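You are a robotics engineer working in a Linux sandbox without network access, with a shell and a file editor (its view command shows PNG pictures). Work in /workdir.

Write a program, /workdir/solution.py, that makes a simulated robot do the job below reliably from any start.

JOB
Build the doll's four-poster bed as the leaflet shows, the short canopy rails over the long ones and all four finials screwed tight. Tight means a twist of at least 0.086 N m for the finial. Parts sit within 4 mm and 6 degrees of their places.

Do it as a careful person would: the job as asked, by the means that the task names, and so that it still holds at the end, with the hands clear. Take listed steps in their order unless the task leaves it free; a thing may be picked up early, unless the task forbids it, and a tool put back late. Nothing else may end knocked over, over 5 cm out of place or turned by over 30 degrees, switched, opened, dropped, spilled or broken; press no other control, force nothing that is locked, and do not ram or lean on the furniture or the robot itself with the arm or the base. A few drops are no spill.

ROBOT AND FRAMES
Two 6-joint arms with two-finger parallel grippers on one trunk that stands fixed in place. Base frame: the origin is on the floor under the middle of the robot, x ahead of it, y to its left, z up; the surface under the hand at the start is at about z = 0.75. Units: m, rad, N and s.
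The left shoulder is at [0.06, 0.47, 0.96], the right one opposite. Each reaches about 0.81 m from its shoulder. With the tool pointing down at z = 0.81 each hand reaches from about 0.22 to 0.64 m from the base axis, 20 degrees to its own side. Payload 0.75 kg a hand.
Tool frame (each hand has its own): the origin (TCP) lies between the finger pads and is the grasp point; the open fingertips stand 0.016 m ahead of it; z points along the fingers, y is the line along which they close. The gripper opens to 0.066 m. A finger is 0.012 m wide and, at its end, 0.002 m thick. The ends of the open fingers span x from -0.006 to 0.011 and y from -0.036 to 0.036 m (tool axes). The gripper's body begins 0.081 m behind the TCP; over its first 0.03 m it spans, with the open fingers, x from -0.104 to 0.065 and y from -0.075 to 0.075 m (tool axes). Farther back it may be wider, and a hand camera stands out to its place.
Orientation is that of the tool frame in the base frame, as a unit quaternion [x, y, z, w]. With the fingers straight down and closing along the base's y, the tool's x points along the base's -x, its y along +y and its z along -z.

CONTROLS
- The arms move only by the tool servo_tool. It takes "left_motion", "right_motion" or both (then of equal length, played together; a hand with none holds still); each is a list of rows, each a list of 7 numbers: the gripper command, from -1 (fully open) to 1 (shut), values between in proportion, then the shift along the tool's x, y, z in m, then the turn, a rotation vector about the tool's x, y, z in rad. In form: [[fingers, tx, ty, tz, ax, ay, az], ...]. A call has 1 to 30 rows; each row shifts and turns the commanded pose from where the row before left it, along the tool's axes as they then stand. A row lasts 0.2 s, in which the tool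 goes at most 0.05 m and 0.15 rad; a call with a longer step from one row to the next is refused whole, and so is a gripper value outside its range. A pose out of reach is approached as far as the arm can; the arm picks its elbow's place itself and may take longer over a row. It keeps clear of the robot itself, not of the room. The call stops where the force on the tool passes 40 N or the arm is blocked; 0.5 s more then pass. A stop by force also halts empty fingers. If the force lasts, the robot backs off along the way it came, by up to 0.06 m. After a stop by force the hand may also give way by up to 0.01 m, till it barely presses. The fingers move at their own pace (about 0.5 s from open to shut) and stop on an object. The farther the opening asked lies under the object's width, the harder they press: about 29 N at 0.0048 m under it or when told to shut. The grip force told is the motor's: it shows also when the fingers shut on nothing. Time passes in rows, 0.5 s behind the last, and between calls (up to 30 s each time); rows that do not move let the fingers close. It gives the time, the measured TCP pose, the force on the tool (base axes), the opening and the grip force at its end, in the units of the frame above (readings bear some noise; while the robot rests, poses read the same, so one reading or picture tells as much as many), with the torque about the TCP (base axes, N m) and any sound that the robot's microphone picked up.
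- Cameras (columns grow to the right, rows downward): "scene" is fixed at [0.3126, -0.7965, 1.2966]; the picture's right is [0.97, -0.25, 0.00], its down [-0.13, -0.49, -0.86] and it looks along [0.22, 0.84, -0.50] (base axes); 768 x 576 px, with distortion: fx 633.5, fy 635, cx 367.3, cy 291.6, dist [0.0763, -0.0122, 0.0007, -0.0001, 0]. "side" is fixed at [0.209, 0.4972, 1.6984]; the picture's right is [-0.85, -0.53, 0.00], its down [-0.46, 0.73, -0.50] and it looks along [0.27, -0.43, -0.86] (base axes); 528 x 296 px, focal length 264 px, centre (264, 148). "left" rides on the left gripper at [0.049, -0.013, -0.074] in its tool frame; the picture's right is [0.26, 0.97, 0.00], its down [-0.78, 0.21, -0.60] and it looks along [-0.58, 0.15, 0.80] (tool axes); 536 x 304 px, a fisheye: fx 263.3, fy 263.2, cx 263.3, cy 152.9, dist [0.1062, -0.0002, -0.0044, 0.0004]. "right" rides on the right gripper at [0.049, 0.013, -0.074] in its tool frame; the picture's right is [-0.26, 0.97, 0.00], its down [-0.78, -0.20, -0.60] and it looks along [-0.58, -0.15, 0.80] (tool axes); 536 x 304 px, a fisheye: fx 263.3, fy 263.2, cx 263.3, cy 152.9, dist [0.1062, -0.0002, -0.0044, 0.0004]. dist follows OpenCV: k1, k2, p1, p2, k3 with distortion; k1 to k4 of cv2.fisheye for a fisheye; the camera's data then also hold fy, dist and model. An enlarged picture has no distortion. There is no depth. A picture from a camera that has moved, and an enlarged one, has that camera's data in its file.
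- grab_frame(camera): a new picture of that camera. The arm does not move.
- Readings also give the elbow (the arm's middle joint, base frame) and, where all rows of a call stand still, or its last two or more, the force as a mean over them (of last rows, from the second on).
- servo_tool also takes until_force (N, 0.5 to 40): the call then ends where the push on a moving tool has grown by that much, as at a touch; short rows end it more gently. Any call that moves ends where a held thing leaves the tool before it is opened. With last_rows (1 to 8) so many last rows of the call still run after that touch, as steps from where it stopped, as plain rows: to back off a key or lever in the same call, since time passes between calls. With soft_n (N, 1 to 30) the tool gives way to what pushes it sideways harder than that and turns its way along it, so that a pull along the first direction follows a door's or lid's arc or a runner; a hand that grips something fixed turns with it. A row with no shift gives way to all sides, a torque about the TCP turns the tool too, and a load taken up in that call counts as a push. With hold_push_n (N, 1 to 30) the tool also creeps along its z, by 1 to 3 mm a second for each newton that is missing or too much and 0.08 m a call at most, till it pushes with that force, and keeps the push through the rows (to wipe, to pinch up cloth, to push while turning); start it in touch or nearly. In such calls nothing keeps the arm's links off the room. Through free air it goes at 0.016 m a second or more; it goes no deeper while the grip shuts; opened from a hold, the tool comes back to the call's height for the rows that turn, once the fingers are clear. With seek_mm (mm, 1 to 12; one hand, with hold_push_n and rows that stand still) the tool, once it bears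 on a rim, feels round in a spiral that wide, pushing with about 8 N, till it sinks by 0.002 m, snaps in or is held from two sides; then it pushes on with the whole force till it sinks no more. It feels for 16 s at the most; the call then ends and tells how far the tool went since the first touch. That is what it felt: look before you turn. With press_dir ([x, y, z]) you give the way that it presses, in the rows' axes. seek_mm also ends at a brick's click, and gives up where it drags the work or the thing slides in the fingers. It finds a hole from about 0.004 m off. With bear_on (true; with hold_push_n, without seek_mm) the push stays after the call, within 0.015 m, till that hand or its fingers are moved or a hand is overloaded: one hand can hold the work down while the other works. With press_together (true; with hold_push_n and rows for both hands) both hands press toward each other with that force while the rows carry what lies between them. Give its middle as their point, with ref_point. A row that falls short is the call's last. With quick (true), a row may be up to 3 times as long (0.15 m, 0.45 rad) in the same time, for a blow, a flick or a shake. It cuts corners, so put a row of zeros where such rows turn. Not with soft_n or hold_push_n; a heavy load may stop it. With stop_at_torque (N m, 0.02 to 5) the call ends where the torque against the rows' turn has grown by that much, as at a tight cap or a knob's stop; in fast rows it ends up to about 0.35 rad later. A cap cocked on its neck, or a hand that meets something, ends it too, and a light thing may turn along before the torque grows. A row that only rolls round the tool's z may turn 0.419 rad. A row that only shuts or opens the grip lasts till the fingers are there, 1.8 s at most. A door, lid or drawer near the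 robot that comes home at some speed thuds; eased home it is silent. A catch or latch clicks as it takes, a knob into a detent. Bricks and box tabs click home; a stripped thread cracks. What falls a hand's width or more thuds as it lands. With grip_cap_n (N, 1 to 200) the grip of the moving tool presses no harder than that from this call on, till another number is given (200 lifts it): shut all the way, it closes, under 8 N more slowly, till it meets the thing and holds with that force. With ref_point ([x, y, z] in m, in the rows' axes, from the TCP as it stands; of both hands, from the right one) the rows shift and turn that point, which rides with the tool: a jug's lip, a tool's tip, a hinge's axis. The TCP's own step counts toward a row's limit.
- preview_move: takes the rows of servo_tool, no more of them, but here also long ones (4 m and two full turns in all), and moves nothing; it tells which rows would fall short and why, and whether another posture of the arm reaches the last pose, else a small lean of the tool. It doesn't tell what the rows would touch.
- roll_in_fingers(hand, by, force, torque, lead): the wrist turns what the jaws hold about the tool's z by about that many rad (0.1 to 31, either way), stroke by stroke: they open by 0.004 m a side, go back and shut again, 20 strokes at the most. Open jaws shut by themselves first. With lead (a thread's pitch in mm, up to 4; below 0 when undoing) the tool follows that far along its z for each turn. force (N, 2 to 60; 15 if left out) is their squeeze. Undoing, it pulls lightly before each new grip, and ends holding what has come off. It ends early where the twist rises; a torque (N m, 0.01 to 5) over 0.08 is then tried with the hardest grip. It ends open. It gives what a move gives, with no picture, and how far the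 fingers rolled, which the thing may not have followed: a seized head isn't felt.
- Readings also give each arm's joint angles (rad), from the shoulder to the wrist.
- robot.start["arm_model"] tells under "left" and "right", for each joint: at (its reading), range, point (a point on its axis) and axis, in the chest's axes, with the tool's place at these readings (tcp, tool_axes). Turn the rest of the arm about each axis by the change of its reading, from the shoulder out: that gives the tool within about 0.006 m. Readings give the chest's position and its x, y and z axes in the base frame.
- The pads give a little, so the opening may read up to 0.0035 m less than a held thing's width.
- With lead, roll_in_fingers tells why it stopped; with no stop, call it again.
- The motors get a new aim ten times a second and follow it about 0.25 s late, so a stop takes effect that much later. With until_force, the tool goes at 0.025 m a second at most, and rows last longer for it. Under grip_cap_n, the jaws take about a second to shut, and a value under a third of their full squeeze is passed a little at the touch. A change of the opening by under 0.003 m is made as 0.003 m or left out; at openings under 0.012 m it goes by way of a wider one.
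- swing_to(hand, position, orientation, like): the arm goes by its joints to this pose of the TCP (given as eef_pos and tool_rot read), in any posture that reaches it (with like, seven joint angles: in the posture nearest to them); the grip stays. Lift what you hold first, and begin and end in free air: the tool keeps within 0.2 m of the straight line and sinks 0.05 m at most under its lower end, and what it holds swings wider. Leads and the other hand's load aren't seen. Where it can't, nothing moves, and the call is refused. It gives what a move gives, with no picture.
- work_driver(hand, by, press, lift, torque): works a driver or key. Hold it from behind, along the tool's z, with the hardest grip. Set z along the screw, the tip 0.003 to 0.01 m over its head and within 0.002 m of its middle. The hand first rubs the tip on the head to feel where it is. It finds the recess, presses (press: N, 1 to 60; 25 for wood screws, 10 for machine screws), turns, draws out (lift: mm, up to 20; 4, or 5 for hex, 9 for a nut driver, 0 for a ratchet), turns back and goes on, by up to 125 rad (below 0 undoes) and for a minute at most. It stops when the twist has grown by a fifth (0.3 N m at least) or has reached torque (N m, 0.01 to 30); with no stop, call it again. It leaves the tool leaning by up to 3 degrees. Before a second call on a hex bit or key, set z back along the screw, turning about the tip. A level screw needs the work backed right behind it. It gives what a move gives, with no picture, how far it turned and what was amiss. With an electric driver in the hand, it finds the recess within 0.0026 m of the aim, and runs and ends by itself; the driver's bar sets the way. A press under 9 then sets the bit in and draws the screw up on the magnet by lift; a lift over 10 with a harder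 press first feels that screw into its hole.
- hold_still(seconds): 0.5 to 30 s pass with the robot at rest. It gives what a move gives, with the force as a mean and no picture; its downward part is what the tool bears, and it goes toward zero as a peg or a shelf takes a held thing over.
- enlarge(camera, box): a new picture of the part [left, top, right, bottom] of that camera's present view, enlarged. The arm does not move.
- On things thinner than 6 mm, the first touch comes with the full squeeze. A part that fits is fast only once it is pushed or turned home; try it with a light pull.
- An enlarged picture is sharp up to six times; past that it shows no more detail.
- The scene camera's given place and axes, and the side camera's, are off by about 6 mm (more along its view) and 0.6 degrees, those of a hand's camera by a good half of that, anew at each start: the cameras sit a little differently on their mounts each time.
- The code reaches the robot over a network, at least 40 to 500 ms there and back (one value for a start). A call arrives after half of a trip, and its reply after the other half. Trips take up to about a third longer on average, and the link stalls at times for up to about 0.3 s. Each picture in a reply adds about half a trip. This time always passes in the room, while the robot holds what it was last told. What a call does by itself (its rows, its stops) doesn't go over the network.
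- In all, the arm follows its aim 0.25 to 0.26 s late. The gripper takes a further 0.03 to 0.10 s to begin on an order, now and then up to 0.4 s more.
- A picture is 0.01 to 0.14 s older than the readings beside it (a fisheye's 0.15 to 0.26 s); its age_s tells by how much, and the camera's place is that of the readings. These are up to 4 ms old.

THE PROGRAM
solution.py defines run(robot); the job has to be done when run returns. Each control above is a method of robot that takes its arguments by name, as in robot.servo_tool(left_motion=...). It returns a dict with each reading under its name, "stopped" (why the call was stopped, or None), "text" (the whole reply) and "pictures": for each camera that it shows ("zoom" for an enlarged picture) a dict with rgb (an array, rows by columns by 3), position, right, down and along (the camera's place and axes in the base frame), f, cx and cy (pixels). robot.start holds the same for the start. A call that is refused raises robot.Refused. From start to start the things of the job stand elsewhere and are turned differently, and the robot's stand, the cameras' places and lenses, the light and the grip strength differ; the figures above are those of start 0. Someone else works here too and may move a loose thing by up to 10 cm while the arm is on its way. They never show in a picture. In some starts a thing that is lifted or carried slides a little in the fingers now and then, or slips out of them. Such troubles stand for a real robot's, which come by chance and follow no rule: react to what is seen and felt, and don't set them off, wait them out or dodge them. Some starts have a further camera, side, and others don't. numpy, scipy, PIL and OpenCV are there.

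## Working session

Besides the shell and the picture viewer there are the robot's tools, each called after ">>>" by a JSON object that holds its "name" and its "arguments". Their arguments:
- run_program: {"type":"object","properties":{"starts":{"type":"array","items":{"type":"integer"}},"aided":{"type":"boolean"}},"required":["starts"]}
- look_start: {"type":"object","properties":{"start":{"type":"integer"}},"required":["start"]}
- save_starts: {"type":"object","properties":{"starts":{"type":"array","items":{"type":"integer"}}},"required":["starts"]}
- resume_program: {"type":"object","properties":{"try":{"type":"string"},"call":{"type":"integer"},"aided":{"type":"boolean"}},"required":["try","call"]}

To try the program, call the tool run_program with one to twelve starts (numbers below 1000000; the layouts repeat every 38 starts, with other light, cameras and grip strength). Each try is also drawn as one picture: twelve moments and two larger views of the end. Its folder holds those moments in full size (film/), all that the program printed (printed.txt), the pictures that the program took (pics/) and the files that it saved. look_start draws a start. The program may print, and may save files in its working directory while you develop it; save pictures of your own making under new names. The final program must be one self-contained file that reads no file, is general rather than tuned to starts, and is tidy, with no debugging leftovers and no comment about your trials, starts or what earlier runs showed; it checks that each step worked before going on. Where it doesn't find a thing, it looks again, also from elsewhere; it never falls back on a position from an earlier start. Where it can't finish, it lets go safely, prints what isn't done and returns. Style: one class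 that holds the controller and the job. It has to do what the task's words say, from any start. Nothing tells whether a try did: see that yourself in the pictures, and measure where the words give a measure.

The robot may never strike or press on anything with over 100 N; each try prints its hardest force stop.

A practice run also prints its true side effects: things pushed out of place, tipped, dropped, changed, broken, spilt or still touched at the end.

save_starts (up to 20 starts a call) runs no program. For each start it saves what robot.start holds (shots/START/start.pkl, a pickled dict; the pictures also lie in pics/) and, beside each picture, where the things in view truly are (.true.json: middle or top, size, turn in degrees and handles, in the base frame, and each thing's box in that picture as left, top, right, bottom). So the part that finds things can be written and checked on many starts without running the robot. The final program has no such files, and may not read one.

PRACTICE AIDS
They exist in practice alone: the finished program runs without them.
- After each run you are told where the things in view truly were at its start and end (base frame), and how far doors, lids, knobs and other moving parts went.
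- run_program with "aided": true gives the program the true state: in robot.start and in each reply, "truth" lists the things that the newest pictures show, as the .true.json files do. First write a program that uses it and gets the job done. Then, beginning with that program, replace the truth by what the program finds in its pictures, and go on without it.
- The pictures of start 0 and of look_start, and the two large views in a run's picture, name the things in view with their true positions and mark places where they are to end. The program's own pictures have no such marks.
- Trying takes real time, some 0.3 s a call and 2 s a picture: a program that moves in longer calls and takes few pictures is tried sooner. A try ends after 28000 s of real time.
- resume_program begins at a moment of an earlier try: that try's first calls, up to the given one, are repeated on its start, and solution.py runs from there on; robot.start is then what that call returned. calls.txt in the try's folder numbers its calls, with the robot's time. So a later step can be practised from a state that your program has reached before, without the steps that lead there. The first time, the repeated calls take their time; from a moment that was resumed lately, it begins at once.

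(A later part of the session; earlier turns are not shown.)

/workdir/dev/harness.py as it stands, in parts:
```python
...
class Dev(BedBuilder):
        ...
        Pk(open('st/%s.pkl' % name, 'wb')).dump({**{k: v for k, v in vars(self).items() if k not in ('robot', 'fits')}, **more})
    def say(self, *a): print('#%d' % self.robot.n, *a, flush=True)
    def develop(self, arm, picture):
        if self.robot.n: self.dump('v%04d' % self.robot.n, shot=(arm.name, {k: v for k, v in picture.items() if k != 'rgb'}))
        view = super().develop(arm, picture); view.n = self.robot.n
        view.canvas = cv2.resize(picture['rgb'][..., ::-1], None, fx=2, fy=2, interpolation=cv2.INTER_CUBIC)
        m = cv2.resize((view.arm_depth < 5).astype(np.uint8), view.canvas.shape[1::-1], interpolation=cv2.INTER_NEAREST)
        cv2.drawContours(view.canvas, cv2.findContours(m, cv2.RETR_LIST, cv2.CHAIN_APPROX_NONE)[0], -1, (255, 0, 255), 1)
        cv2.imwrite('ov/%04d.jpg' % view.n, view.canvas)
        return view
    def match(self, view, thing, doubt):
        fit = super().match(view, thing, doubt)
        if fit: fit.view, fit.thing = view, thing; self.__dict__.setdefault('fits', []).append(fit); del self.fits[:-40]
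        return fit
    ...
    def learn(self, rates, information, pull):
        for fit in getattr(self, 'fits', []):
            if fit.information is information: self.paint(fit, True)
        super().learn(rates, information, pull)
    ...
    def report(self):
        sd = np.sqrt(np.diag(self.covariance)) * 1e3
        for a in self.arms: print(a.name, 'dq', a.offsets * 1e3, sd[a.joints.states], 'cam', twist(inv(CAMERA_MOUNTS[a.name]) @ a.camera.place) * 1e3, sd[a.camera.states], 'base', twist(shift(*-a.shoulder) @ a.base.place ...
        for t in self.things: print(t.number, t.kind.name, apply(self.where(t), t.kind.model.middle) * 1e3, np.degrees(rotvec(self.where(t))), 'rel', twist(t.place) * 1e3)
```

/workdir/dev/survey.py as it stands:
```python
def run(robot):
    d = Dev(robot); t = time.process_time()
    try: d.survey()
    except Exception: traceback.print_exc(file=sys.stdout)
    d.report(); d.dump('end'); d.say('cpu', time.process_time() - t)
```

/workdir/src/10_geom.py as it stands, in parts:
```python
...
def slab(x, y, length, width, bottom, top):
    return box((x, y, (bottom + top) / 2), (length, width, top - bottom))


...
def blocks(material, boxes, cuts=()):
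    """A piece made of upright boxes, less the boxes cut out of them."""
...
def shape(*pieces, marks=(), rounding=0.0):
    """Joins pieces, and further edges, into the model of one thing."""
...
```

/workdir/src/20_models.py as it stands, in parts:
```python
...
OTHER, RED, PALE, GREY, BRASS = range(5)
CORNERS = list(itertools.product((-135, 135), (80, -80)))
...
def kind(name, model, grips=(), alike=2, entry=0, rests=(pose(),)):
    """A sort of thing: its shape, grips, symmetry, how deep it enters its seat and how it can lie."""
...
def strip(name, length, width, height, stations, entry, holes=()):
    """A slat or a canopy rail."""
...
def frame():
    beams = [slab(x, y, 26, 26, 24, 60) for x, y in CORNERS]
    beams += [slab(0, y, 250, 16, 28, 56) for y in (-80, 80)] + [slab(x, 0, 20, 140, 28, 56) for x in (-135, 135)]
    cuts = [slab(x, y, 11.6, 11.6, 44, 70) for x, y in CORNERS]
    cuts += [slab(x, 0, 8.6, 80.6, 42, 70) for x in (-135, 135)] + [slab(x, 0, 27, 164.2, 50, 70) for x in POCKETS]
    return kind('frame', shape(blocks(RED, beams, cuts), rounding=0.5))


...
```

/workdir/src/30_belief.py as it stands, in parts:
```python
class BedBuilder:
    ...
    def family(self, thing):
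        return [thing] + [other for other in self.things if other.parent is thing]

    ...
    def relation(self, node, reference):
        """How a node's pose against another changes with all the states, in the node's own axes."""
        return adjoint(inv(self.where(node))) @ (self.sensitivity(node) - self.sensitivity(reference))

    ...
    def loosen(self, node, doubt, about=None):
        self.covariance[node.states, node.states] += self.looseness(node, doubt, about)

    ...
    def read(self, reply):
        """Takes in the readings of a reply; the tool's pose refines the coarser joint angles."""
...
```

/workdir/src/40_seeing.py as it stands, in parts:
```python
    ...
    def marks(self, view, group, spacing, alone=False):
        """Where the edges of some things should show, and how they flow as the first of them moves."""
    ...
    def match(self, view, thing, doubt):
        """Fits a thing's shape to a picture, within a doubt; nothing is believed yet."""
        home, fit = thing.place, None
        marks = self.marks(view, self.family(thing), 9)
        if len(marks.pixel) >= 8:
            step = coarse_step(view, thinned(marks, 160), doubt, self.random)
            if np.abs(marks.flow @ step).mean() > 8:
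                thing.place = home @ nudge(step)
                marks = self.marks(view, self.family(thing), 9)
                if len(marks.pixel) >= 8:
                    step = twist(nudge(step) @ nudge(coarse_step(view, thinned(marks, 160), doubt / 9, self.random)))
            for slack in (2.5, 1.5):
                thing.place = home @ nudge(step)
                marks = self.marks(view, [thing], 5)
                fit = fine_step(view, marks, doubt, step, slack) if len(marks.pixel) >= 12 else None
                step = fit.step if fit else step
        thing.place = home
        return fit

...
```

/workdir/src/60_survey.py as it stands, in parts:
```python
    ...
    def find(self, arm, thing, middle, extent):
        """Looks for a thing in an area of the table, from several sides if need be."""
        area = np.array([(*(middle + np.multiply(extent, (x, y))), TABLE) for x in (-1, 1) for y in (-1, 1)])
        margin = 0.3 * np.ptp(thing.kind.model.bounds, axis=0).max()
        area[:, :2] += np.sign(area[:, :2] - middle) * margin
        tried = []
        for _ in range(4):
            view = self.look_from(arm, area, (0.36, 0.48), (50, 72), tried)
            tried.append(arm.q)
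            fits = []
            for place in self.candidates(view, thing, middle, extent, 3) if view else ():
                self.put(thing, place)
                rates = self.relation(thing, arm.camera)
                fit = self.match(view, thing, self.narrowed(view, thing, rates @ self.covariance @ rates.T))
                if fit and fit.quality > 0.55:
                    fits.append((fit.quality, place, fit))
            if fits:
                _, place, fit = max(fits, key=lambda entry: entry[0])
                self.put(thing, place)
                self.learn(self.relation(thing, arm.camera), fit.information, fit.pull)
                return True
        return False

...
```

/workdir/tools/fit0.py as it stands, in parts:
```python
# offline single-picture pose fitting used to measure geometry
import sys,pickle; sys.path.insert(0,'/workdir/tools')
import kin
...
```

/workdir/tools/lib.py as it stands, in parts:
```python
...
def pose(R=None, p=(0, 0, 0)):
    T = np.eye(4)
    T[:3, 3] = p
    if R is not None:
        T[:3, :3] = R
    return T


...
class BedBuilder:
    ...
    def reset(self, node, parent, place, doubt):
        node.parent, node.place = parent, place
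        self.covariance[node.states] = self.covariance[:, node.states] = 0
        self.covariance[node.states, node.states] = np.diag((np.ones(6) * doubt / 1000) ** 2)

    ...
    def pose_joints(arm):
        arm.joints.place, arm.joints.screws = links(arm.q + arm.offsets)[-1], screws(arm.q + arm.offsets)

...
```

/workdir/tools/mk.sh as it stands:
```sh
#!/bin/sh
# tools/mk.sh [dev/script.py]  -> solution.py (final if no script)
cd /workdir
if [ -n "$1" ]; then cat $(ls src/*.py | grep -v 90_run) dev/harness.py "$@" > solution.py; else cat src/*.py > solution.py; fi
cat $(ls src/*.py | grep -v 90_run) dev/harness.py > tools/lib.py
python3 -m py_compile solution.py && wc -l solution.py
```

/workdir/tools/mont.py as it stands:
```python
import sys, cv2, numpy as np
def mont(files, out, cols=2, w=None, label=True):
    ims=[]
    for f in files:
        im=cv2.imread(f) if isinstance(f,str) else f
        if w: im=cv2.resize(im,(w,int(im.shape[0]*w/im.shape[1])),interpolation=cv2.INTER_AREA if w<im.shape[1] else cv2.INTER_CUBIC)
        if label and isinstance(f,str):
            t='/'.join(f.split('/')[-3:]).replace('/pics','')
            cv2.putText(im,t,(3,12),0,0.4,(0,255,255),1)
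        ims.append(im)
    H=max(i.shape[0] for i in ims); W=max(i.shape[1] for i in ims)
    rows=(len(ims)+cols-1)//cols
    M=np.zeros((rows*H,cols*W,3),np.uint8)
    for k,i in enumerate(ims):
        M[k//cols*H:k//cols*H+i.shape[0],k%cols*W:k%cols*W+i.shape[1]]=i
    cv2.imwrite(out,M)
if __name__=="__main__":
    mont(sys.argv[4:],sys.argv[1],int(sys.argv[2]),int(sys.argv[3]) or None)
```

>>> {"name": "run_program", "arguments": {"starts": [0], "aided": true}}

```text
start 0: the program ran to its end; ended at 9 s after 4 calls; force stops 0; side effects: none; picture: runs/008_start0/film.png
truly, at the start (base frame, m): doll bed frame middle [0.512, 0.051, 0.78], turned -94.0 degrees; bed slat middle [0.326, 0.361, 0.771], turned -94.0 degrees; bed slat middle [0.384, 0.357, 0.771], turned -94.0 degrees; bed slat middle [0.442, 0.353, 0.771], turned -94.0 degrees; bed slat middle [0.5, 0.349, 0.771], turned -94.0 degrees; doll bed headboard middle [0.45, -0.21, 0.811], turned -90.0 degrees; doll bed footboard middle [0.45, -0.3, 0.793], turned -90.0 degrees; bedpost middle [0.585, -0.171, 0.853], turned -90.0 degrees; bedpost middle [0.585, -0.227, 0.853], turned -90.0 degrees; bedpost middle [0.585, -0.283, 0.853], turned -90.0 degrees; bedpost middle [0.585, -0.339, 0.853], turned -90.0 degrees; long canopy rail middle [0.305, 0.044, 0.77], turned -94.0 degrees; short canopy rail middle [0.556, 0.345, 0.77], turned -94.0 degrees; long canopy rail middle [0.356, 0.04, 0.77], turned -94.0 degrees; short canopy rail middle [0.61, 0.341, 0.77], turned -94.0 degrees; finial middle [0.335, -0.171, 0.771], turned -90.0 degrees
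truly, at the end (base frame, m): doll bed frame middle [0.512, 0.051, 0.78], turned -94.0 degrees; bed slat middle [0.326, 0.361, 0.771], turned -94.0 degrees; bed slat middle [0.384, 0.357, 0.771], turned -94.0 degrees; bed slat middle [0.442, 0.353, 0.771], turned -94.0 degrees; bed slat middle [0.5, 0.349, 0.771], turned -94.0 degrees; doll bed headboard middle [0.45, -0.21, 0.811], turned -90.0 degrees; doll bed footboard middle [0.45, -0.3, 0.793], turned -90.0 degrees; bedpost middle [0.585, -0.171, 0.853], turned -90.0 degrees; bedpost middle [0.585, -0.227, 0.853], turned -90.0 degrees; bedpost middle [0.585, -0.283, 0.853], turned -90.0 degrees; bedpost middle [0.585, -0.339, 0.853], turned -90.0 degrees; long canopy rail middle [0.305, 0.044, 0.77], turned -94.0 degrees; short canopy rail middle [0.556, 0.345, 0.77], turned -94.0 degrees; long canopy rail middle [0.356, 0.04, 0.77], turned -94.0 degrees; short canopy rail middle [0.61, 0.341, 0.77], turned -94.0 degrees; finial middle [0.335, -0.171, 0.771], turned -90.0 degrees
Traceback (most recent call last):
  File "solution.py", line 1151, in run
    try: d.survey()
         ~~~~~~~~^^
  File "solution.py", line 1051, in survey
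    if not any(self.find(arm, self.frame, np.array([0.52, 0]), (0.15, 0.22)) for arm in self.arms):
           ~~~^^^^^^^^^^^^^^^^^^^^^^^^^^^^^^^^^^^^^^^^^^^^^^^^^^^^^^^^^^^^^^^^^^^^^^^^^^^^^^^^^^^^
  File "solution.py", line 1051, in <genexpr>
    if not any(self.find(arm, self.frame, np.array([0.52, 0]), (0.15, 0.22)) for arm in self.arms):
               ~~~~~~~~~^^^^^^^^^^^^^^^^^^^^^^^^^^^^^^^^^^^^^^^^^^^^^^^^^^^^
  File "solution.py", line 1019, in find
    view = self.look_from(arm, area, (0.36, 0.48), (50, 72), tried)
  File "solution.py", line 1010, in look_from
    return self.photograph(arm, points)
           ~~~~~~~~~~~~~~~^^^^^^^^^^^^^
  File "solution.py", line 710, in photograph
    return self.develop(arm, self.read(self.robot.enlarge(camera=arm.name, box=box))['pictures']['zoom'])
                             ~~~~~~~~~^^^^^^^^^^^^^^^^^^^^^^^^^^^^^^^^^^^^^^^^^^^^^^
  File "solution.py", line 682, in read
    q = np.delete(reply[f'{arm.name}_joint angles'], 2) * arm.signs
                  ~~~~~^^^^^^^^^^^^^^^^^^^^^^^^^^^^
KeyError: 'left_joint angles'
left dq [0. 0. 0. 0. 0. 0.] [18. 10.  8. 50. 30. 35.] cam [ 0.  0. -0.  0.  0.  0.] [3.5 3.  5.  5.  5.  4. ] base [0. 0. 0. 0. 0. 0.]
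right dq [0. 0. 0. 0. 0. 0.] [18. 10.  8. 50. 30. 35.] cam [-0.  0.  0.  0.  0.  0.] [3.5 3.  5.  5.  5.  4. ] base [0. 0. 0. 0. 0. 0.]
9 frame [ 0.  0. 42.] [0. 0. 0.] rel [0. 0. 0. 0. 0. 0.]
#4 cpu 0.17506711099999994
```

```bash
cd /workdir && sed -i "s/self.read(self.robot.enlarge(camera=arm.name, box=box))\['pictures'\]/self.robot.enlarge(camera=arm.name, box=box)['pictures']/" src/40_seeing.py && tools/mk.sh dev/survey.py && cat runs/008_start0/calls.txt | cut -c1-200; ls runs/008_start0 runs/008_start0/pics
```

```text
1153 solution.py
1 2.9 s servo_tool
2 6.0 s servo_tool
3 9.0 s servo_tool
4 9.2 s enlarge
runs/008_start0:
calls.txt
film
film.png
ov
pics
printed.txt
replies.pkl
solution.py
st

runs/008_start0/pics:
000_left.json
000_left.png
000_right.json
000_right.png
000_scene.json
000_scene.png
000_side.json
000_side.png
005_zoom.json
005_zoom.png
```

>>> {"name": "run_program", "arguments": {"starts": [0], "aided": true}}

```text
start 0: the program ran to its end; ended at 105 s after 36 calls; force stops 0; side effects: none; picture: runs/009_start0/film.png
truly, at the start (base frame, m): doll bed frame middle [0.512, 0.051, 0.78], turned -94.0 degrees; bed slat middle [0.326, 0.361, 0.771], turned -94.0 degrees; bed slat middle [0.384, 0.357, 0.771], turned -94.0 degrees; bed slat middle [0.442, 0.353, 0.771], turned -94.0 degrees; bed slat middle [0.5, 0.349, 0.771], turned -94.0 degrees; doll bed headboard middle [0.45, -0.21, 0.811], turned -90.0 degrees; doll bed footboard middle [0.45, -0.3, 0.793], turned -90.0 degrees; bedpost middle [0.585, -0.171, 0.853], turned -90.0 degrees; bedpost middle [0.585, -0.227, 0.853], turned -90.0 degrees; bedpost middle [0.585, -0.283, 0.853], turned -90.0 degrees; bedpost middle [0.585, -0.339, 0.853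], turned -90.0 degrees; long canopy rail middle [0.305, 0.044, 0.77], turned -94.0 degrees; short canopy rail middle [0.556, 0.345, 0.77], turned -94.0 degrees; long canopy rail middle [0.356, 0.04, 0.77], turned -94.0 degrees; short canopy rail middle [0.61, 0.341, 0.77], turned -94.0 degrees; finial middle [0.335, -0.171, 0.771], turned -90.0 degrees
truly, at the end (base frame, m): doll bed frame middle [0.512, 0.051, 0.78], turned -94.0 degrees; bed slat middle [0.326, 0.361, 0.771], turned -94.0 degrees; bed slat middle [0.384, 0.357, 0.771], turned -94.0 degrees; bed slat middle [0.442, 0.353, 0.771], turned -94.0 degrees; bed slat middle [0.5, 0.349, 0.771], turned -94.0 degrees; doll bed headboard middle [0.45, -0.21, 0.811], turned -90.0 degrees; doll bed footboard middle [0.45, -0.3, 0.793], turned -90.0 degrees; bedpost middle [0.585, -0.171, 0.853], turned -90.0 degrees; bedpost middle [0.585, -0.227, 0.853], turned -90.0 degrees; bedpost middle [0.585, -0.283, 0.853], turned -90.0 degrees; bedpost middle [0.585, -0.339, 0.853], turned -90.0 degrees; long canopy rail middle [0.305, 0.044, 0.77], turned -94.0 degrees; short canopy rail middle [0.556, 0.345, 0.77], turned -94.0 degrees; long canopy rail middle [0.356, 0.04, 0.77], turned -94.0 degrees; short canopy rail middle [0.61, 0.341, 0.77], turned -94.0 degrees; finial middle [0.335, -0.171, 0.771], turned -90.0 degrees
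#4    see l frame 9 n679 q0.75 s4.0 [  8.5  21.8  25.1 -51.4 -41.8  32.9]
#6    see l frame 9 n1107 q0.85 s3.8 [ -9.4   4.2  -4.2  21.8 -13.3 -35.6]
#9    see l frame 9 n1197 q0.79 s3.6 [ 3.6  1.4  0.2 -5.9 10.7 -4.6]
#11    see l frame 9 n1330 q0.82 s6.9 [  0.3   4.4  -4.6   9.9 -12.4  12.5]
#13    see l frame 9 n1251 q0.73 s2.8 [ 1.6  0.2 -2.1  2.5 -1.4  0.9]
#17    see r frame 9 n1295 q0.73 s3.5 [  9.9   8.6  19.1  28.1 -21.3  -2.2]
#19    see r frame 9 n1150 q0.84 s7.1 [ -3.9   2.3  -5.    7.1  17.5 -36.2]
#22    see r frame 9 n1129 q0.78 s4.4 [-0.6  4.8 -4.9  8.6 -3.8 11.6]
#24    see r frame 9 n1249 q0.74 s3.9 [-0.  -1.8  2.  -2.4 -2.4 -7.7]
#27    see l rail tray 11 n144 q0.56 s0.9 [ 6.3 -0.7  0.3 -0.1 -1.1 -7.2]
Traceback (most recent call last):
  File "solution.py", line 1151, in run
    try: d.survey()
         ~~~~~~~~^^
  File "solution.py", line 1064, in survey
    raise RuntimeError(f'the {sort.name} is not to be seen')
RuntimeError: the slat tray is not to be seen
left dq [ 10.7  26.5 -20.7 -42.2  19.  -30.1] [7.3 3.2 3.3 1.3 1.6 4.7] cam [ 1.1 -5.8  7.4 -3.3 -2.3 -1.4] [0.4 0.5 0.7 1.  2.7 3.4] base [ 1.5 10.3 -9.  -1.1 -0.9  0. ]
right dq [  6.9  35.6 -22.4 -17.2   4.2   5.6] [7.2 3.7 3.3 1.3 1.4 4.7] cam [-0.8 -0.8  4.   7.1  4.1  2. ] [0.5 0.6 0.7 1.5 2.8 3.5] base [-1.  -6.2 -9.1 -6.1 -9.6  0. ]
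9 frame [514.5  52.1 768.1] [ 0.   0.  86.2] rel [ 514.5   52.1  726.1    0.3    0.3 1503.6]
11 rail tray [330.   42.8 758. ] [ -0.  -0. -94.] rel [  330.     42.8   750.     -0.     -0.  -1640.5]
12 long rail [304.1  44.7 770. ] [ -0.  -0. -94.] rel [  0. -26.  16.   0.   0.   0.]
13 long rail [356.  41. 770.] [ -0.  -0. -94.] rel [ 0. 26. 16.  0.  0.  0.]
14 slat tray [369.5 373.6 758. ] [ 0.  0. 86.] rel [ 369.5  373.6  750.     0.     0.  1501.2]
15 slat [511.1 363.7 771. ] [ 0.  0. 86.] rel [   0. -142.   16.    0.    0.    0.]
16 slat [453.3 367.8 771. ] [ 0.  0. 86.] rel [  0. -84.  16.   0.   0.   0.]
17 slat [395.4 371.8 771. ] [ 0.  0. 86.] rel [  0. -26.  16.   0.   0.   0.]
18 slat [337.6 375.8 771. ] [ 0.  0. 86.] rel [ 0. 32. 16.  0.  0.  0.]
19 short rail [281.7 379.7 770. ] [ 0.  0. 86.] rel [ 0. 88. 16.  0.  0.  0.]
20 short rail [227.8 383.5 770. ] [ 0.  0. 86.] rel [  0. 142.  16.   0.   0.   0.]
#36 cpu 7.745572710999999
```

```bash
cd /workdir && ls runs/009_start0/ov runs/009_start0/pics | grep -v json | tr '\n' ' '; cd runs/009_start0/ov; python3 ../../../tools/mont.py ../../../tmp/a.png 3 620 0004.jpg 0011.jpg 0019.jpg 0027.jpg 0029.jpg 0036.jpg
```

```text
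runs/009_start0/ov: 0004.jpg 0006.jpg 0009.jpg 0011.jpg 0013.jpg 0017.jpg 0019.jpg 0022.jpg 0024.jpg 0027.jpg 0029.jpg 0031.jpg 0034.jpg 0036.jpg  runs/009_start0/pics: 000_left.png 000_right.png 000_scene.png 000_side.png 005_zoom.png 008_zoom.png 012_zoom.png 015_zoom.png 018_zoom.png 023_zoom.png 026_zoom.png 030_zoom.png 033_zoom.png 037_zoom.png 040_zoom.png 043_zoom.png 047_zoom.png 050_zoom.png 
```

View /workdir/tmp/a.png

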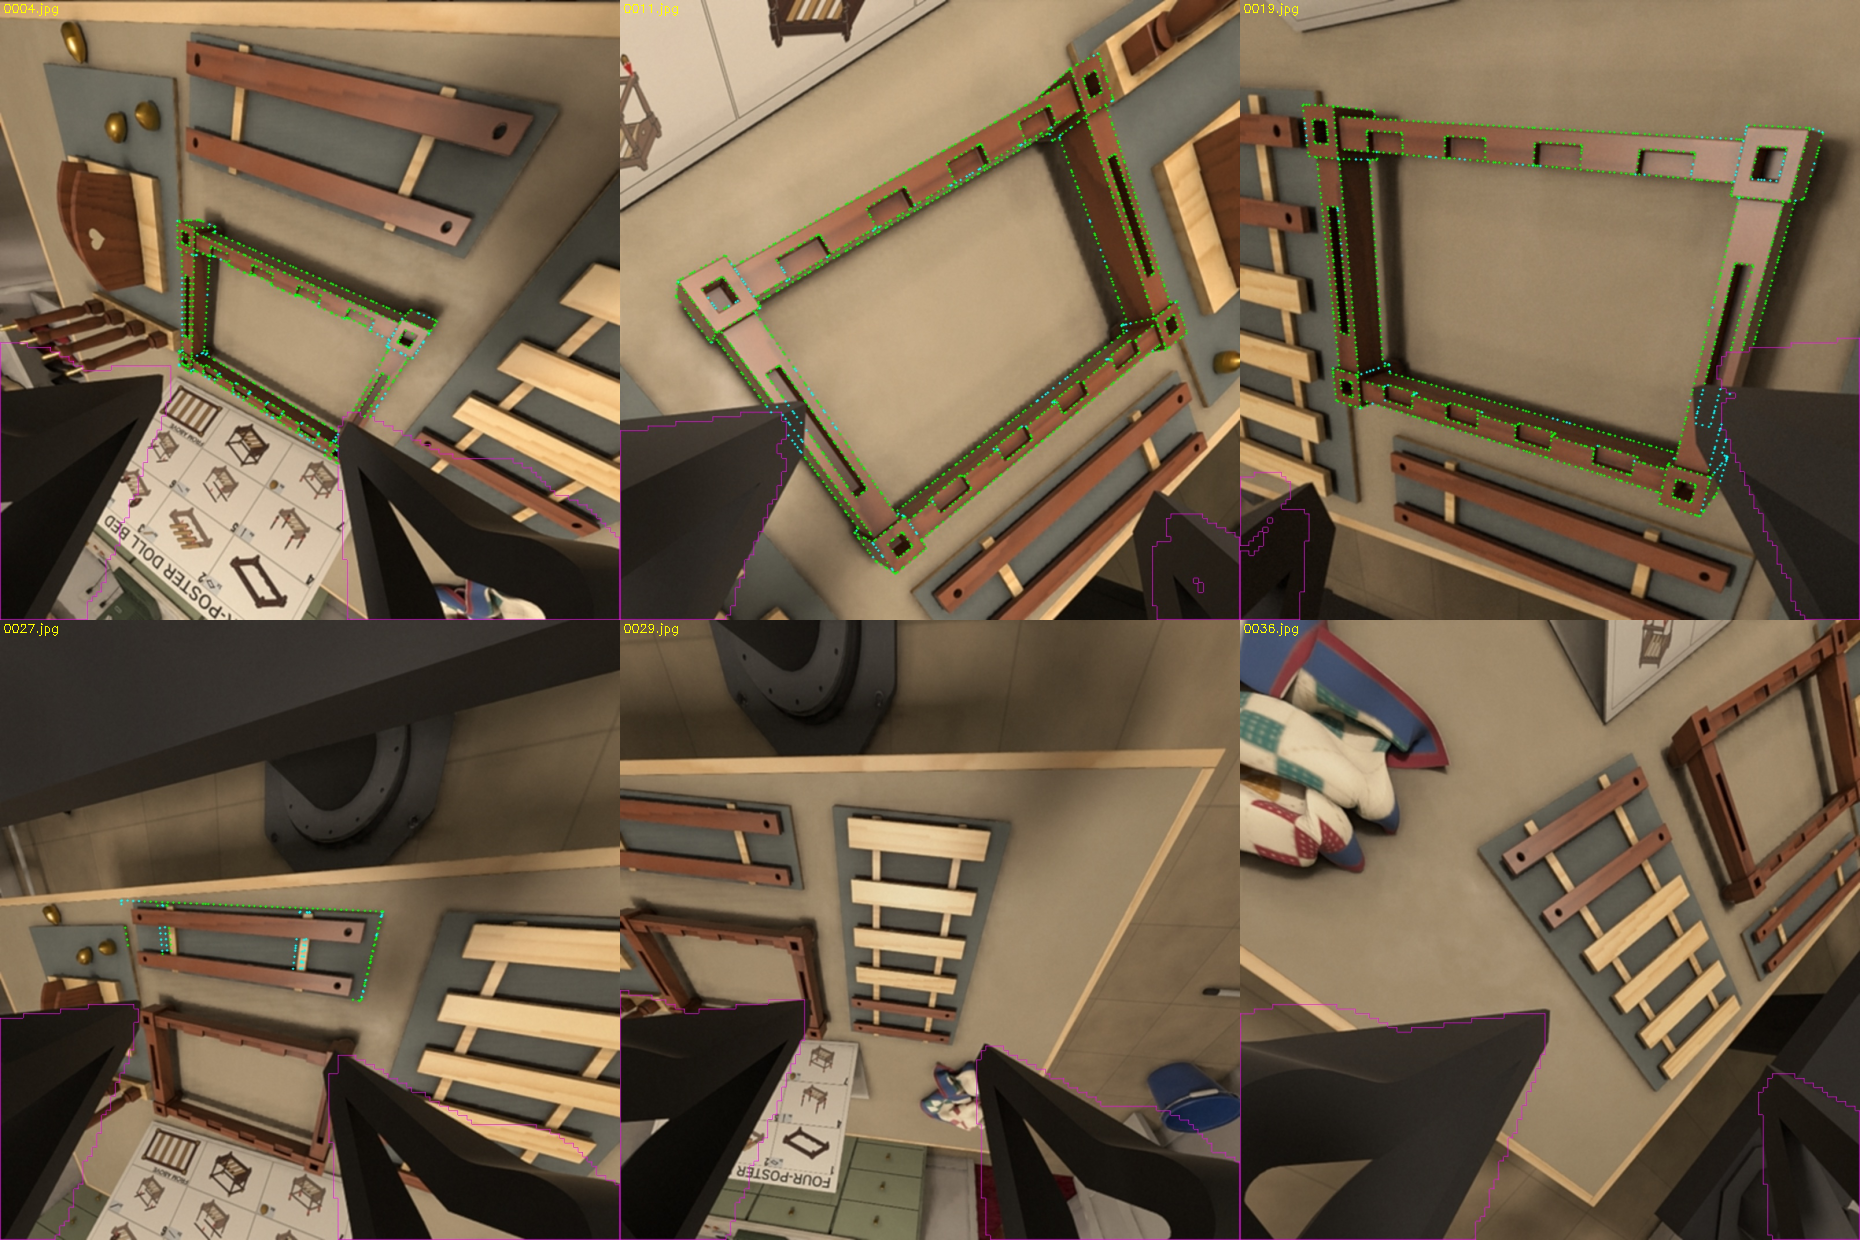

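```bash
cd /workdir && cat > tools/ed.py <<'E'
def sub(f,a,b,n=1):
    p='/workdir/'+(f if '/' in f else __import__('glob').glob('/workdir/src/'+f+'*')[0][9:]); s=open(p).read()
    assert s.count(a)>=1 and (n==0 or s.count(a)==n),(f,s.count(a),a[:60]); open(p,'w').write(s.replace(a,b))
def fn(f,name,new):
    "replace a whole function or method"
    import re
    p='/workdir/'+(f if '/' in f else __import__('glob').glob('/workdir/src/'+f+'*')[0][9:]); L=open(p).read().split('\n')
    i=[k for k,l in enumerate(L) if re.match(r'\s*def '+name+r'\(',l)]; assert len(i)==1,(name,i); i=i[0]
    ind=len(L[i])-len(L[i].lstrip()); j=i+1
    while j<len(L) and (not L[j].strip() or len(L[j])-len(L[j].lstrip())>ind): j+=1
    while not L[j-1].strip(): j-=1
    if L[i-1].strip().startswith('@'): i-=1
    L[i:j]=new.strip('\n').split('\n') if new else []
    if not new: del L[i-(1 if ind else 2):i]
    open(p,'w').write('\n'.join(L))
E
python3 - <<'E'
import sys; sys.path.insert(0,'tools')
from ed import *
sub('20',"    return kind('frame', shape(blocks(RED, beams, cuts), rounding=0.5))","""    feet = Record(solids=blocks(RED, [slab(x, y, 16, 16, 0, 24) for x, y in CORNERS]).solids, edges=[], flanks=[])
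    return kind('frame', shape(blocks(RED, beams, cuts), feet, rounding=0.5))""")
sub('40',"def match(self, view, thing, doubt):","def match(self, view, thing, doubt, whole=False):")
sub('40',"marks = self.marks(view, [thing], 5)","marks = self.marks(view, self.family(thing) if whole else [thing], 5)")
sub('60',"rates @ self.covariance @ rates.T))","rates @ self.covariance @ rates.T), True)")
sub('60',"""                self.learn(self.relation(thing, arm.camera), fit.information, fit.pull)
""","""                self.learn(self.relation(thing, arm.camera), fit.information, fit.pull)
                self.loosen(thing, (1, 1, 0, 0, 0, 5))
""")
sub('dev/harness.py',"def match(self, view, thing, doubt):\n        fit = super().match(view, thing, doubt)","def match(self, view, thing, *a):\n        fit = super().match(view, thing, *a)")
sub('dev/harness.py',"{k: v for k, v in picture.items() if k != 'rgb'}","picture")
E
tools/mk.sh dev/survey.py
```

```text
1155 solution.py
```

>>> {"name": "run_program", "arguments": {"starts": [0,9,14], "aided": true}}

```text
start 0: the program ran to its end; ended at 209 s after 72 calls; force stops 0; side effects: none; picture: runs/010_start0/film.png
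truly, at the start (base frame, m): doll bed frame middle [0.512, 0.051, 0.78], turned -94.0 degrees; bed slat middle [0.326, 0.361, 0.771], turned -94.0 degrees; bed slat middle [0.384, 0.357, 0.771], turned -94.0 degrees; bed slat middle [0.442, 0.353, 0.771], turned -94.0 degrees; bed slat middle [0.5, 0.349, 0.771], turned -94.0 degrees; doll bed headboard middle [0.45, -0.21, 0.811], turned -90.0 degrees; doll bed footboard middle [0.45, -0.3, 0.793], turned -90.0 degrees; bedpost middle [0.585, -0.171, 0.853], turned -90.0 degrees; bedpost middle [0.585, -0.227, 0.853], turned -90.0 degrees; bedpost middle [0.585, -0.283, 0.853], turned -90.0 degrees; bedpost middle [0.585, -0.339, 0.853], turned -90.0 degrees; long canopy rail middle [0.305, 0.044, 0.77], turned -94.0 degrees; short canopy rail middle [0.556, 0.345, 0.77], turned -94.0 degrees; long canopy rail middle [0.356, 0.04, 0.77], turned -94.0 degrees; short canopy rail middle [0.61, 0.341, 0.77], turned -94.0 degrees; finial middle [0.335, -0.171, 0.771], turned -90.0 degrees
truly, at the end (base frame, m): doll bed frame middle [0.512, 0.051, 0.78], turned -94.0 degrees; bed slat middle [0.326, 0.361, 0.771], turned -94.0 degrees; bed slat middle [0.384, 0.357, 0.771], turned -94.0 degrees; bed slat middle [0.442, 0.353, 0.771], turned -94.0 degrees; bed slat middle [0.5, 0.349, 0.771], turned -94.0 degrees; doll bed headboard middle [0.45, -0.21, 0.811], turned -90.0 degrees; doll bed footboard middle [0.45, -0.3, 0.793], turned -90.0 degrees; bedpost middle [0.585, -0.171, 0.853], turned -90.0 degrees; bedpost middle [0.585, -0.227, 0.853], turned -90.0 degrees; bedpost middle [0.585, -0.283, 0.853], turned -90.0 degrees; bedpost middle [0.585, -0.339, 0.853], turned -90.0 degrees; long canopy rail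 middle [0.305, 0.044, 0.77], turned -94.0 degrees; short canopy rail middle [0.556, 0.345, 0.77], turned -94.0 degrees; long canopy rail middle [0.356, 0.04, 0.77], turned -94.0 degrees; short canopy rail middle [0.61, 0.341, 0.77], turned -94.0 degrees; finial middle [0.335, -0.171, 0.771], turned -90.0 degrees
.3]
#71    see r slat 16 n38 q0.76 s0.4 [-0.   0.  -0.  -0.8 -0.2 -0.1]
#71    see r slat 17 n43 q0.66 s0.1 [-0.   0.   0.   0.4 -0.1 -0.2]
#71    see r slat 18 n40 q0.69 s0.6 [-0.   0.   0.   0.1 -0.   0.1]
#71    see r short rail 19 n41 q0.77 s0.4 [-0.  -0.   0.  -0.3 -0.4 -0.5]
#71    see r short rail 20 n36 q0.72 s0.6 [ 0.   0.1 -0.   0.1  0.7  1.2]
#71    see r post tray 21 n185 q0.55 s0.8 [-0.  -0.  -0.   0.1 -0.  -0.4]
left dq [ 12.8   5.    2.5 -45.   25.2 -33.1] [6.4 0.8 0.8 0.4 0.7 4.3] cam [ 1.7 -2.2  0.2 -4.9 -3.6 -2.3] [0.3 0.2 0.3 0.6 2.6 3.4] base [ 1.6  0.9  1.  -3.2 -5.9  0. ]
right dq [  5.6   6.1   1.9 -20.1   8.9   1.7] [6.3 1.  0.7 0.4 0.4 4.3] cam [-0.5  2.2 -2.4  4.   3.1  1.4] [0.3 0.2 0.2 0.6 2.6 3.4] base [-2.5 -1.   1.6 -2.3 -5.9  0. ]
9 frame [507.9  49.5 780.1] [ 0.   0.  86.3] rel [ 507.9   49.5  750.1    0.3    0.2 1506. ]
11 rail tray [327.2  40.2 757.9] [  0.    0.  -93.9] rel [  327.2    40.2   749.9     0.1     0.  -1638.5]
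12 long rail [300.1  42.  770.1] [  0.   -0.1 -94. ] rel [  0.1 -27.1  16.2   0.8  -0.5  -1.4]
13 long rail [352.   38.4 770. ] [  0.1  -0.1 -94. ] rel [ 0.1 24.9 16.1  1.9 -0.3 -1.3]
14 slat tray [463.6 349.2 758. ] [  0.  -0. -94.] rel [  463.6   349.2   750.      0.1    -0.1 -1640.2]
15 slat [322.2 358.9 771. ] [  0.   -0.1 -94. ] rel [   0.1 -141.7   16.     1.1   -1.    -0.2]
16 slat [380.2 355.  771. ] [  0.3  -0.3 -94. ] rel [  0.1 -83.6  16.1   6.5   0.    0.3]
17 slat [438.1 351.  771. ] [  0.3  -0.4 -94. ] rel [  0.  -25.5  16.    7.6  -1.7  -1.3]
18 slat [495.8 347.  771.2] [  0.6  -0.5 -93.9] rel [ 0.  32.4 16.2 12.1  1.   0.8]
19 short rail [551.9 343.2 770. ] [  0.3  -0.4 -94. ] rel [-0.1 88.6 16.   7.9 -1.4 -1. ]
20 short rail [606.  339.6 769.9] [  0.2  -0.4 -94.1] rel [ -0.2 142.7  15.9   5.9  -2.4  -3. ]
21 post tray [ 450.3 -257.3  762. ] [  0.   -0.  -90.1] rel [  445.8  -257.3   750.      0.     -0.  -1572.6]
22 headboard [ 445.6 -212.4  811.5] [ -0.2  -0.3 -90.3] rel [-44.6  -0.2   9.    0.5  -5.6  -2.6]
23 footboard [ 445.8 -302.   792.9] [  0.4  -0.2 -89.6] rel [44.6  0.3  8.9  7.1  2.3  9. ]
24 post [ 580.7 -173.3  853.8] [  0.3  -0.5 -90.5] rel [-84.  135.5   9.2   8.   -2.4  -7. ]
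25 post [ 580.8 -229.5  853. ] [  0.1  -0.2 -90.6] rel [-28.  135.2   8.5   3.3  -0.6  -9.1]
26 post [ 580.6 -285.8  853. ] [  0.2  -0.2 -90.4] rel [ 28.2 135.3   8.5   4.1   0.5  -5.3]
27 post [ 580.6 -341.8  853.5] [  0.1  -0.  -90.4] rel [ 84.2 135.1   9.    2.    1.2  -4.5]
#72 cpu 11.324598432

start 9: the program ran to its end; ended at 154 s after 66 calls; force stops 0; side effects: none; picture: runs/010_start9/film.png
truly, at the start (base frame, m): doll bed frame middle [0.476, 0.005, 0.78], turned 81.0 degrees; bed slat middle [0.271, 0.295, 0.771], turned -90.0 degrees; bed slat middle [0.329, 0.295, 0.771], turned -90.0 degrees; bed slat middle [0.387, 0.295, 0.771], turned -90.0 degrees; bed slat middle [0.445, 0.295, 0.771], turned -90.0 degrees; doll bed headboard middle [0.406, -0.261, 0.811], turned -88.0 degrees; doll bed footboard middle [0.409, -0.351, 0.793], turned -88.0 degrees; bedpost middle [0.539, -0.218, 0.853], turned -88.0 degrees; bedpost middle [0.541, -0.274, 0.853], turned -88.0 degrees; bedpost middle [0.543, -0.33, 0.853], turned -88.0 degrees; bedpost middle [0.545, -0.386, 0.853], turned -88.0 degrees; long canopy rail middle [0.267, 0.0, 0.77], turned -90.0 degrees; short canopy rail middle [0.501, 0.295, 0.77], turned -90.0 degrees; long canopy rail middle [0.319, 0.0, 0.77], turned -90.0 degrees; short canopy rail middle [0.555, 0.295, 0.77], turned -90.0 degrees; finial middle [0.311, -0.17, 0.76], turned 83.0 degrees
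truly, at the end (base frame, m): doll bed frame middle [0.476, 0.005, 0.78], turned 81.0 degrees; bed slat middle [0.271, 0.295, 0.771], turned -90.0 degrees; bed slat middle [0.329, 0.295, 0.771], turned -90.0 degrees; bed slat middle [0.387, 0.295, 0.771], turned -90.0 degrees; bed slat middle [0.445, 0.295, 0.771], turned -90.0 degrees; doll bed headboard middle [0.406, -0.261, 0.811], turned -88.0 degrees; doll bed footboard middle [0.409, -0.351, 0.793], turned -88.0 degrees; bedpost middle [0.539, -0.218, 0.853], turned -88.0 degrees; bedpost middle [0.541, -0.274, 0.853], turned -88.0 degrees; bedpost middle [0.543, -0.33, 0.853], turned -88.0 degrees; bedpost middle [0.545, -0.386, 0.853], turned -88.0 degrees; long canopy rail middle [0.267, 0.0, 0.77], turned -90.0 degrees; short canopy rail middle [0.501, 0.295, 0.77], turned -90.0 degrees; long canopy rail middle [0.319, 0.0, 0.77], turned -90.0 degrees; short canopy rail middle [0.555, 0.295, 0.77], turned -90.0 degrees; finial middle [0.311, -0.17, 0.76], turned 83.0 degrees
64    see r long rail 12 n162 q0.51 s1.4 [ 0.2 -0.2  0.   0.4 -0.9 -0.5]
#64    see r long rail 13 n210 q0.57 s0.6 [ 0.1  0.   0.1 -0.4 -0.3 -0.3]
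#64    REJ r slat tray 14 n21 q0.46 s1.0 [ 0.  -0.1 -0.2  0.1 -0.4  0.4]
#64    see r post tray 21 n444 q0.72 s1.1 [ 0.2 -0.2  0.2  0.3 -0.4 -0.4]
#64    see r headboard 22 n205 q0.76 s1.2 [-0.1 -0.1  0.   0.2 -0.2 -1.3]
#64    see r footboard 23 n170 q0.80 s1.6 [-0.1 -0.2  0.1  2.1  1.2  1.5]
left dq [-16.1  -4.8  -1.1  77.   -0.2  25.6] [6.1 1.2 1.2 0.7 1.1 4.4] cam [ 3.  -1.1  3.7 -3.7  3.8  2.2] [0.3 0.3 0.5 0.6 2.6 3.4] base [-7.   0.9  2.9  7.   7.1 -0. ]
right dq [ 18.2   4.8  -0.2 -23.9  17.3  37.9] [6.1 1.4 1.5 0.5 1.  4.4] cam [-2.8 -0.7 -8.6  1.4 -3.4 -0.9] [0.3 0.4 0.4 0.8 2.6 3.4] base [ 6.4  3.7  0.8 -3.4 -3.6  0. ]
9 frame [474.4  11.9 780. ] [ 0.   0.  81.9] rel [ 474.4   11.9  750.     0.2    0.4 1430.2]
11 rail tray [291.2   4.9 758.1] [ 0.  -0.  90.6] rel [ 291.2    4.9  750.1    0.    -0.1 1581.5]
12 long rail [316.6   5.3 770.9] [-0.4  0.3 90.4] rel [  0.  -25.4  16.8  -1.6   8.   -4.5]
13 long rail [265.1   5.2 770.1] [ 0.1  0.1 90.7] rel [ 0.5 26.1 16.1  1.9  0.1  1. ]
14 slat tray [407.9 301.9 758. ] [ -0.   -0.  -89.4] rel [  407.9   301.9   750.     -0.1    -0.2 -1560.5]
15 slat [265.9 300.2 771. ] [  0.3  -0.5 -89.4] rel [   0.2 -142.    16.     9.2   -1.7    0.4]
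16 slat [323.8 300.9 771.2] [  0.5  -0.6 -89.3] rel [  0.1 -84.   16.2  11.9  -0.6   1.3]
17 slat [381.9 301.5 771.2] [  0.5  -0.5 -89.3] rel [  0.1 -26.   16.1  11.4  -0.4   1.7]
18 slat [440.  302.1 771.1] [  0.6  -0.7 -89.3] rel [ 0.1 32.1 16.1 14.7 -0.3  1.7]
19 short rail [496.4 302.6 769.8] [  0.2   0.1 -89.1] rel [ 0.2 88.5 15.8  1.7  3.4  5.9]
20 short rail [550.  303.8 770. ] [ -0.   -0.1 -89.5] rel [ -0.4 142.1  16.    0.5  -1.3  -1.7]
21 post tray [ 413.  -299.9  761.9] [  0.   -0.  -87.4] rel [  408.5  -300.1   749.9     0.1    -0.5 -1525.1]
22 headboard [ 406.3 -254.4  811.7] [  0.2   0.5 -87.5] rel [-46.1  -0.3   9.3  -4.1   8.1  -2.7]
23 footboard [ 410.  -344.7  793. ] [  0.4   0.1 -87.8] rel [44.4 -0.4  9.   2.5  5.8 -6.9]
24 post [ 540.3 -210.2  853.7] [  0.1  -0.1 -87.5] rel [-83.7 136.    9.3   2.6  -0.1  -2.7]
25 post [ 542.6 -266.4  853.5] [  0.3  -0.3 -87.4] rel [-27.5 136.2   9.1   6.9   0.3  -0.4]
26 post [ 545.  -322.4  853.6] [  0.3  -0.2 -87.4] rel [ 28.4 135.8   9.2   4.8   1.1  -1.1]
27 post [ 547.4 -378.4  855.2] [  0.2  -0.3 -87.5] rel [ 84.6 135.7  10.7   5.   -0.3  -1.7]
#66 cpu 10.984045755

start 14: the program ran to its end; ended at 106 s after 34 calls; force stops 0; side effects: none; picture: runs/010_start14/film.png
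truly, at the start (base frame, m): doll bed frame middle [0.524, 0.095, 0.78], turned -90.0 degrees; bed slat middle [0.317, 0.415, 0.771], turned -93.0 degrees; bed slat middle [0.375, 0.412, 0.771], turned -93.0 degrees; bed slat middle [0.433, 0.41, 0.771], turned -93.0 degrees; bed slat middle [0.491, 0.407, 0.771], turned -93.0 degrees; doll bed headboard middle [0.45, -0.16, 0.811], turned -90.0 degrees; doll bed footboard middle [0.45, -0.25, 0.793], turned -90.0 degrees; bedpost middle [0.585, -0.121, 0.853], turned -90.0 degrees; bedpost middle [0.585, -0.177, 0.853], turned -90.0 degrees; bedpost middle [0.585, -0.233, 0.853], turned -90.0 degrees; bedpost middle [0.585, -0.289, 0.853], turned -90.0 degrees; long canopy rail middle [0.317, 0.1, 0.77], turned -90.0 degrees; short canopy rail middle [0.547, 0.404, 0.77], turned -93.0 degrees; long canopy rail middle [0.369, 0.1, 0.77], turned -90.0 degrees; short canopy rail middle [0.601, 0.402, 0.77], turned -93.0 degrees; finial middle [0.27, -0.097, 0.76], turned -53.0 degrees
truly, at the end (base frame, m): doll bed frame middle [0.524, 0.095, 0.78], turned -90.0 degrees; bed slat middle [0.317, 0.415, 0.771], turned -93.0 degrees; bed slat middle [0.375, 0.412, 0.771], turned -93.0 degrees; bed slat middle [0.433, 0.41, 0.771], turned -93.0 degrees; bed slat middle [0.491, 0.407, 0.771], turned -93.0 degrees; doll bed headboard middle [0.45, -0.16, 0.811], turned -90.0 degrees; doll bed footboard middle [0.45, -0.25, 0.793], turned -90.0 degrees; bedpost middle [0.585, -0.121, 0.853], turned -90.0 degrees; bedpost middle [0.585, -0.177, 0.853], turned -90.0 degrees; bedpost middle [0.585, -0.233, 0.853], turned -90.0 degrees; bedpost middle [0.585, -0.289, 0.853], turned -90.0 degrees; long canopy rail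 middle [0.317, 0.1, 0.77], turned -90.0 degrees; short canopy rail middle [0.547, 0.404, 0.77], turned -93.0 degrees; long canopy rail middle [0.369, 0.1, 0.77], turned -90.0 degrees; short canopy rail middle [0.601, 0.402, 0.77], turned -93.0 degrees; finial middle [0.27, -0.097, 0.76], turned -53.0 degrees
#4    see l frame 9 n618 q0.72 s2.6 [26.9  5.   9.5  2.1 47.5 75.5]
#6    see l frame 9 n953 q0.77 s1.4 [-1.8  8.8 -1.6  4.8 -6.2  4.5]
#8    see l frame 9 n1300 q0.70 s2.6 [ -2.8   2.3   2.7  -6.5  20.6 -18.1]
#11    see l frame 9 n1122 q0.64 s2.9 [-1.  -1.1  0.2  4.9  0.4 -0.9]
#13    see l frame 9 n1100 q0.71 s1.1 [ 0.6 -0.4  0.3 -1.6  0.4  0.1]
#16    see r frame 9 n1309 q0.88 s2.3 [-16.8  -7.6   0.1  -7.6 -35.7 -62.2]
#19    see r frame 9 n1157 q0.87 s1.4 [ 3.1  0.8 -2.   1.   4.8 -0.1]
#21    see r frame 9 n1123 q0.81 s1.6 [ 2.   1.3  0.2 -3.4 -1.4  5.5]
#23    see r frame 9 n1231 q0.86 s3.3 [ 1.   0.1  0.9  3.3  4.  -1.3]
Traceback (most recent call last):
  File "solution.py", line 1153, in run
    try: d.survey()
         ~~~~~~~~^^
  File "solution.py", line 1066, in survey
    raise RuntimeError(f'the {sort.name} is not to be seen')
RuntimeError: the rail tray is not to be seen
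left dq [ 8.   8.1 -8.7 24.4 38.4 42.7] [7.3 2.9 2.5 1.2 1.8 4.8] cam [ 1.1 -3.2 -3.5  4.   0.6  0.7] [0.6 0.8 0.5 1.3 2.8 3.5] base [-2.5  0.   0.3  3.8 -3.6  0. ]
right dq [  0.5  -1.4   3.1  22.2 -12.8 -74. ] [7.2 3.8 3.5 1.1 1.8 4.9] cam [-1.5  3.7 -4.9  1.5 -2.8 -2.1] [0.3 0.5 0.7 0.9 2.6 3.4] base [ 1.   4.4 -0.5  3.3 -1.8  0. ]
9 frame [523.4 103.8 780. ] [-0.   0.  90.8] rel [ 523.4  103.8  750.    -0.     0.  1583.9]
11 rail tray [339.1 125.  758. ] [  0.    0.  -88.1] rel [  339.1   125.    750.      0.      0.  -1537.7]
12 long rail [313.1 124.2 770. ] [  0.    0.  -88.1] rel [  0. -26.  16.   0.   0.   0.]
13 long rail [365.1 125.9 770. ] [  0.    0.  -88.1] rel [ 0. 26. 16.  0.  0.  0.]
#34 cpu 5.955772538
```

```bash
cd /workdir && python3 - <<'E'
import sys; sys.path.insert(0,'tools')
from ed import *
sub('dev/harness.py',"def say(self, *a): print('#%d' % self.robot.n, *a, flush=True)","def say(self, *a): print('#%d' % self.robot.n, *a, flush=True, file=open('log.txt', 'a') if isinstance(self.robot, Spy) else sys.stdout)")
sub('dev/harness.py',"for a in self.arms: print(","for a in self.arms: self.say(")
sub('dev/harness.py',"for t in self.things: print(","for t in self.things: self.say(")
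sub('dev/harness.py',"if self.robot.n: self.dump","if isinstance(self.robot, Spy): self.dump")
E
tools/mk.sh dev/survey.py
cat > tools/off.py <<'E'
import os,sys,glob
os.environ['OMP_NUM_THREADS']='1'
sys.path.insert(0,'/workdir/tools')
from lib import *
os.makedirs('/workdir/tmp/off',exist_ok=True); os.chdir('/workdir/tmp/off')
def rundir(r): return glob.glob('/workdir/runs/%03d_start%s'%tuple([int(r.split('.')[0]),r.split('.')[1]]))[0]
def shots(r): return [int(f[-8:-4]) for f in sorted(glob.glob(rundir(r)+'/st/v*.pkl'))]
def load(r,n,state=None):
    "state just before picture n (or another state, with the arms of that picture)"
    d=Dev(None,rundir(r)+'/st/v%04d.pkl'%n); name,pic=d.shot
    if state:
        e=Dev(None,rundir(r)+'/st/%s.pkl'%state)
        for a,b in zip(e.arms,d.arms): a.q,a.opening=b.q,b.opening; e.reset(a.tool,a.joints,pose(),np.repeat([.2,1.3],3)); e.pose_joints(a)
        d=e
    d.robot.n=n; arm=d.arms[name=='right']
    return d,d.develop(arm,pic)
def mont(files,cols=3,w=620,out='/workdir/tmp/a.png'): os.system('python3 /workdir/tools/mont.py %s %d %d %s'%(out,cols,w,' '.join(f if isinstance(f,str) else 'ov/%04d.jpg'%f for f in files)))
E
cat > tools/ov.sh <<'E'
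#!/bin/sh
# tools/ov.sh run.start cols width n n n
r=$(printf '/workdir/runs/%03d_start%s' ${1%.*} ${1#*.}); c=$2; w=$3; shift 3
cd $r/ov; python3 /workdir/tools/mont.py /workdir/tmp/a.png $c $w $(for n in "$@"; do printf '%04d.jpg ' $n; done)
E
chmod +x tools/ov.sh; ls runs/010_start14/ov runs/010_start9/ov | tr '\n' ' '; cd runs; python3 ../tools/mont.py ../tmp/a.png 3 600 $(ls 010_start14/ov/* | tail -3) $(ls 010_start9/ov/* | tail -6 | head -3)
```

```text
1155 solution.py
runs/010_start14/ov: 0004.jpg 0006.jpg 0008.jpg 0011.jpg 0013.jpg 0016.jpg 0019.jpg 0021.jpg 0023.jpg 0026.jpg 0029.jpg 0031.jpg 0034.jpg  runs/010_start9/ov: 0004.jpg 0007.jpg 0009.jpg 0012.jpg 0014.jpg 0017.jpg 0019.jpg 0022.jpg 0024.jpg 0027.jpg 0029.jpg 0031.jpg 0033.jpg 0036.jpg 0039.jpg 0041.jpg 0043.jpg 0046.jpg 0050.jpg 0053.jpg 0056.jpg 0058.jpg 0061.jpg 0064.jpg 
```

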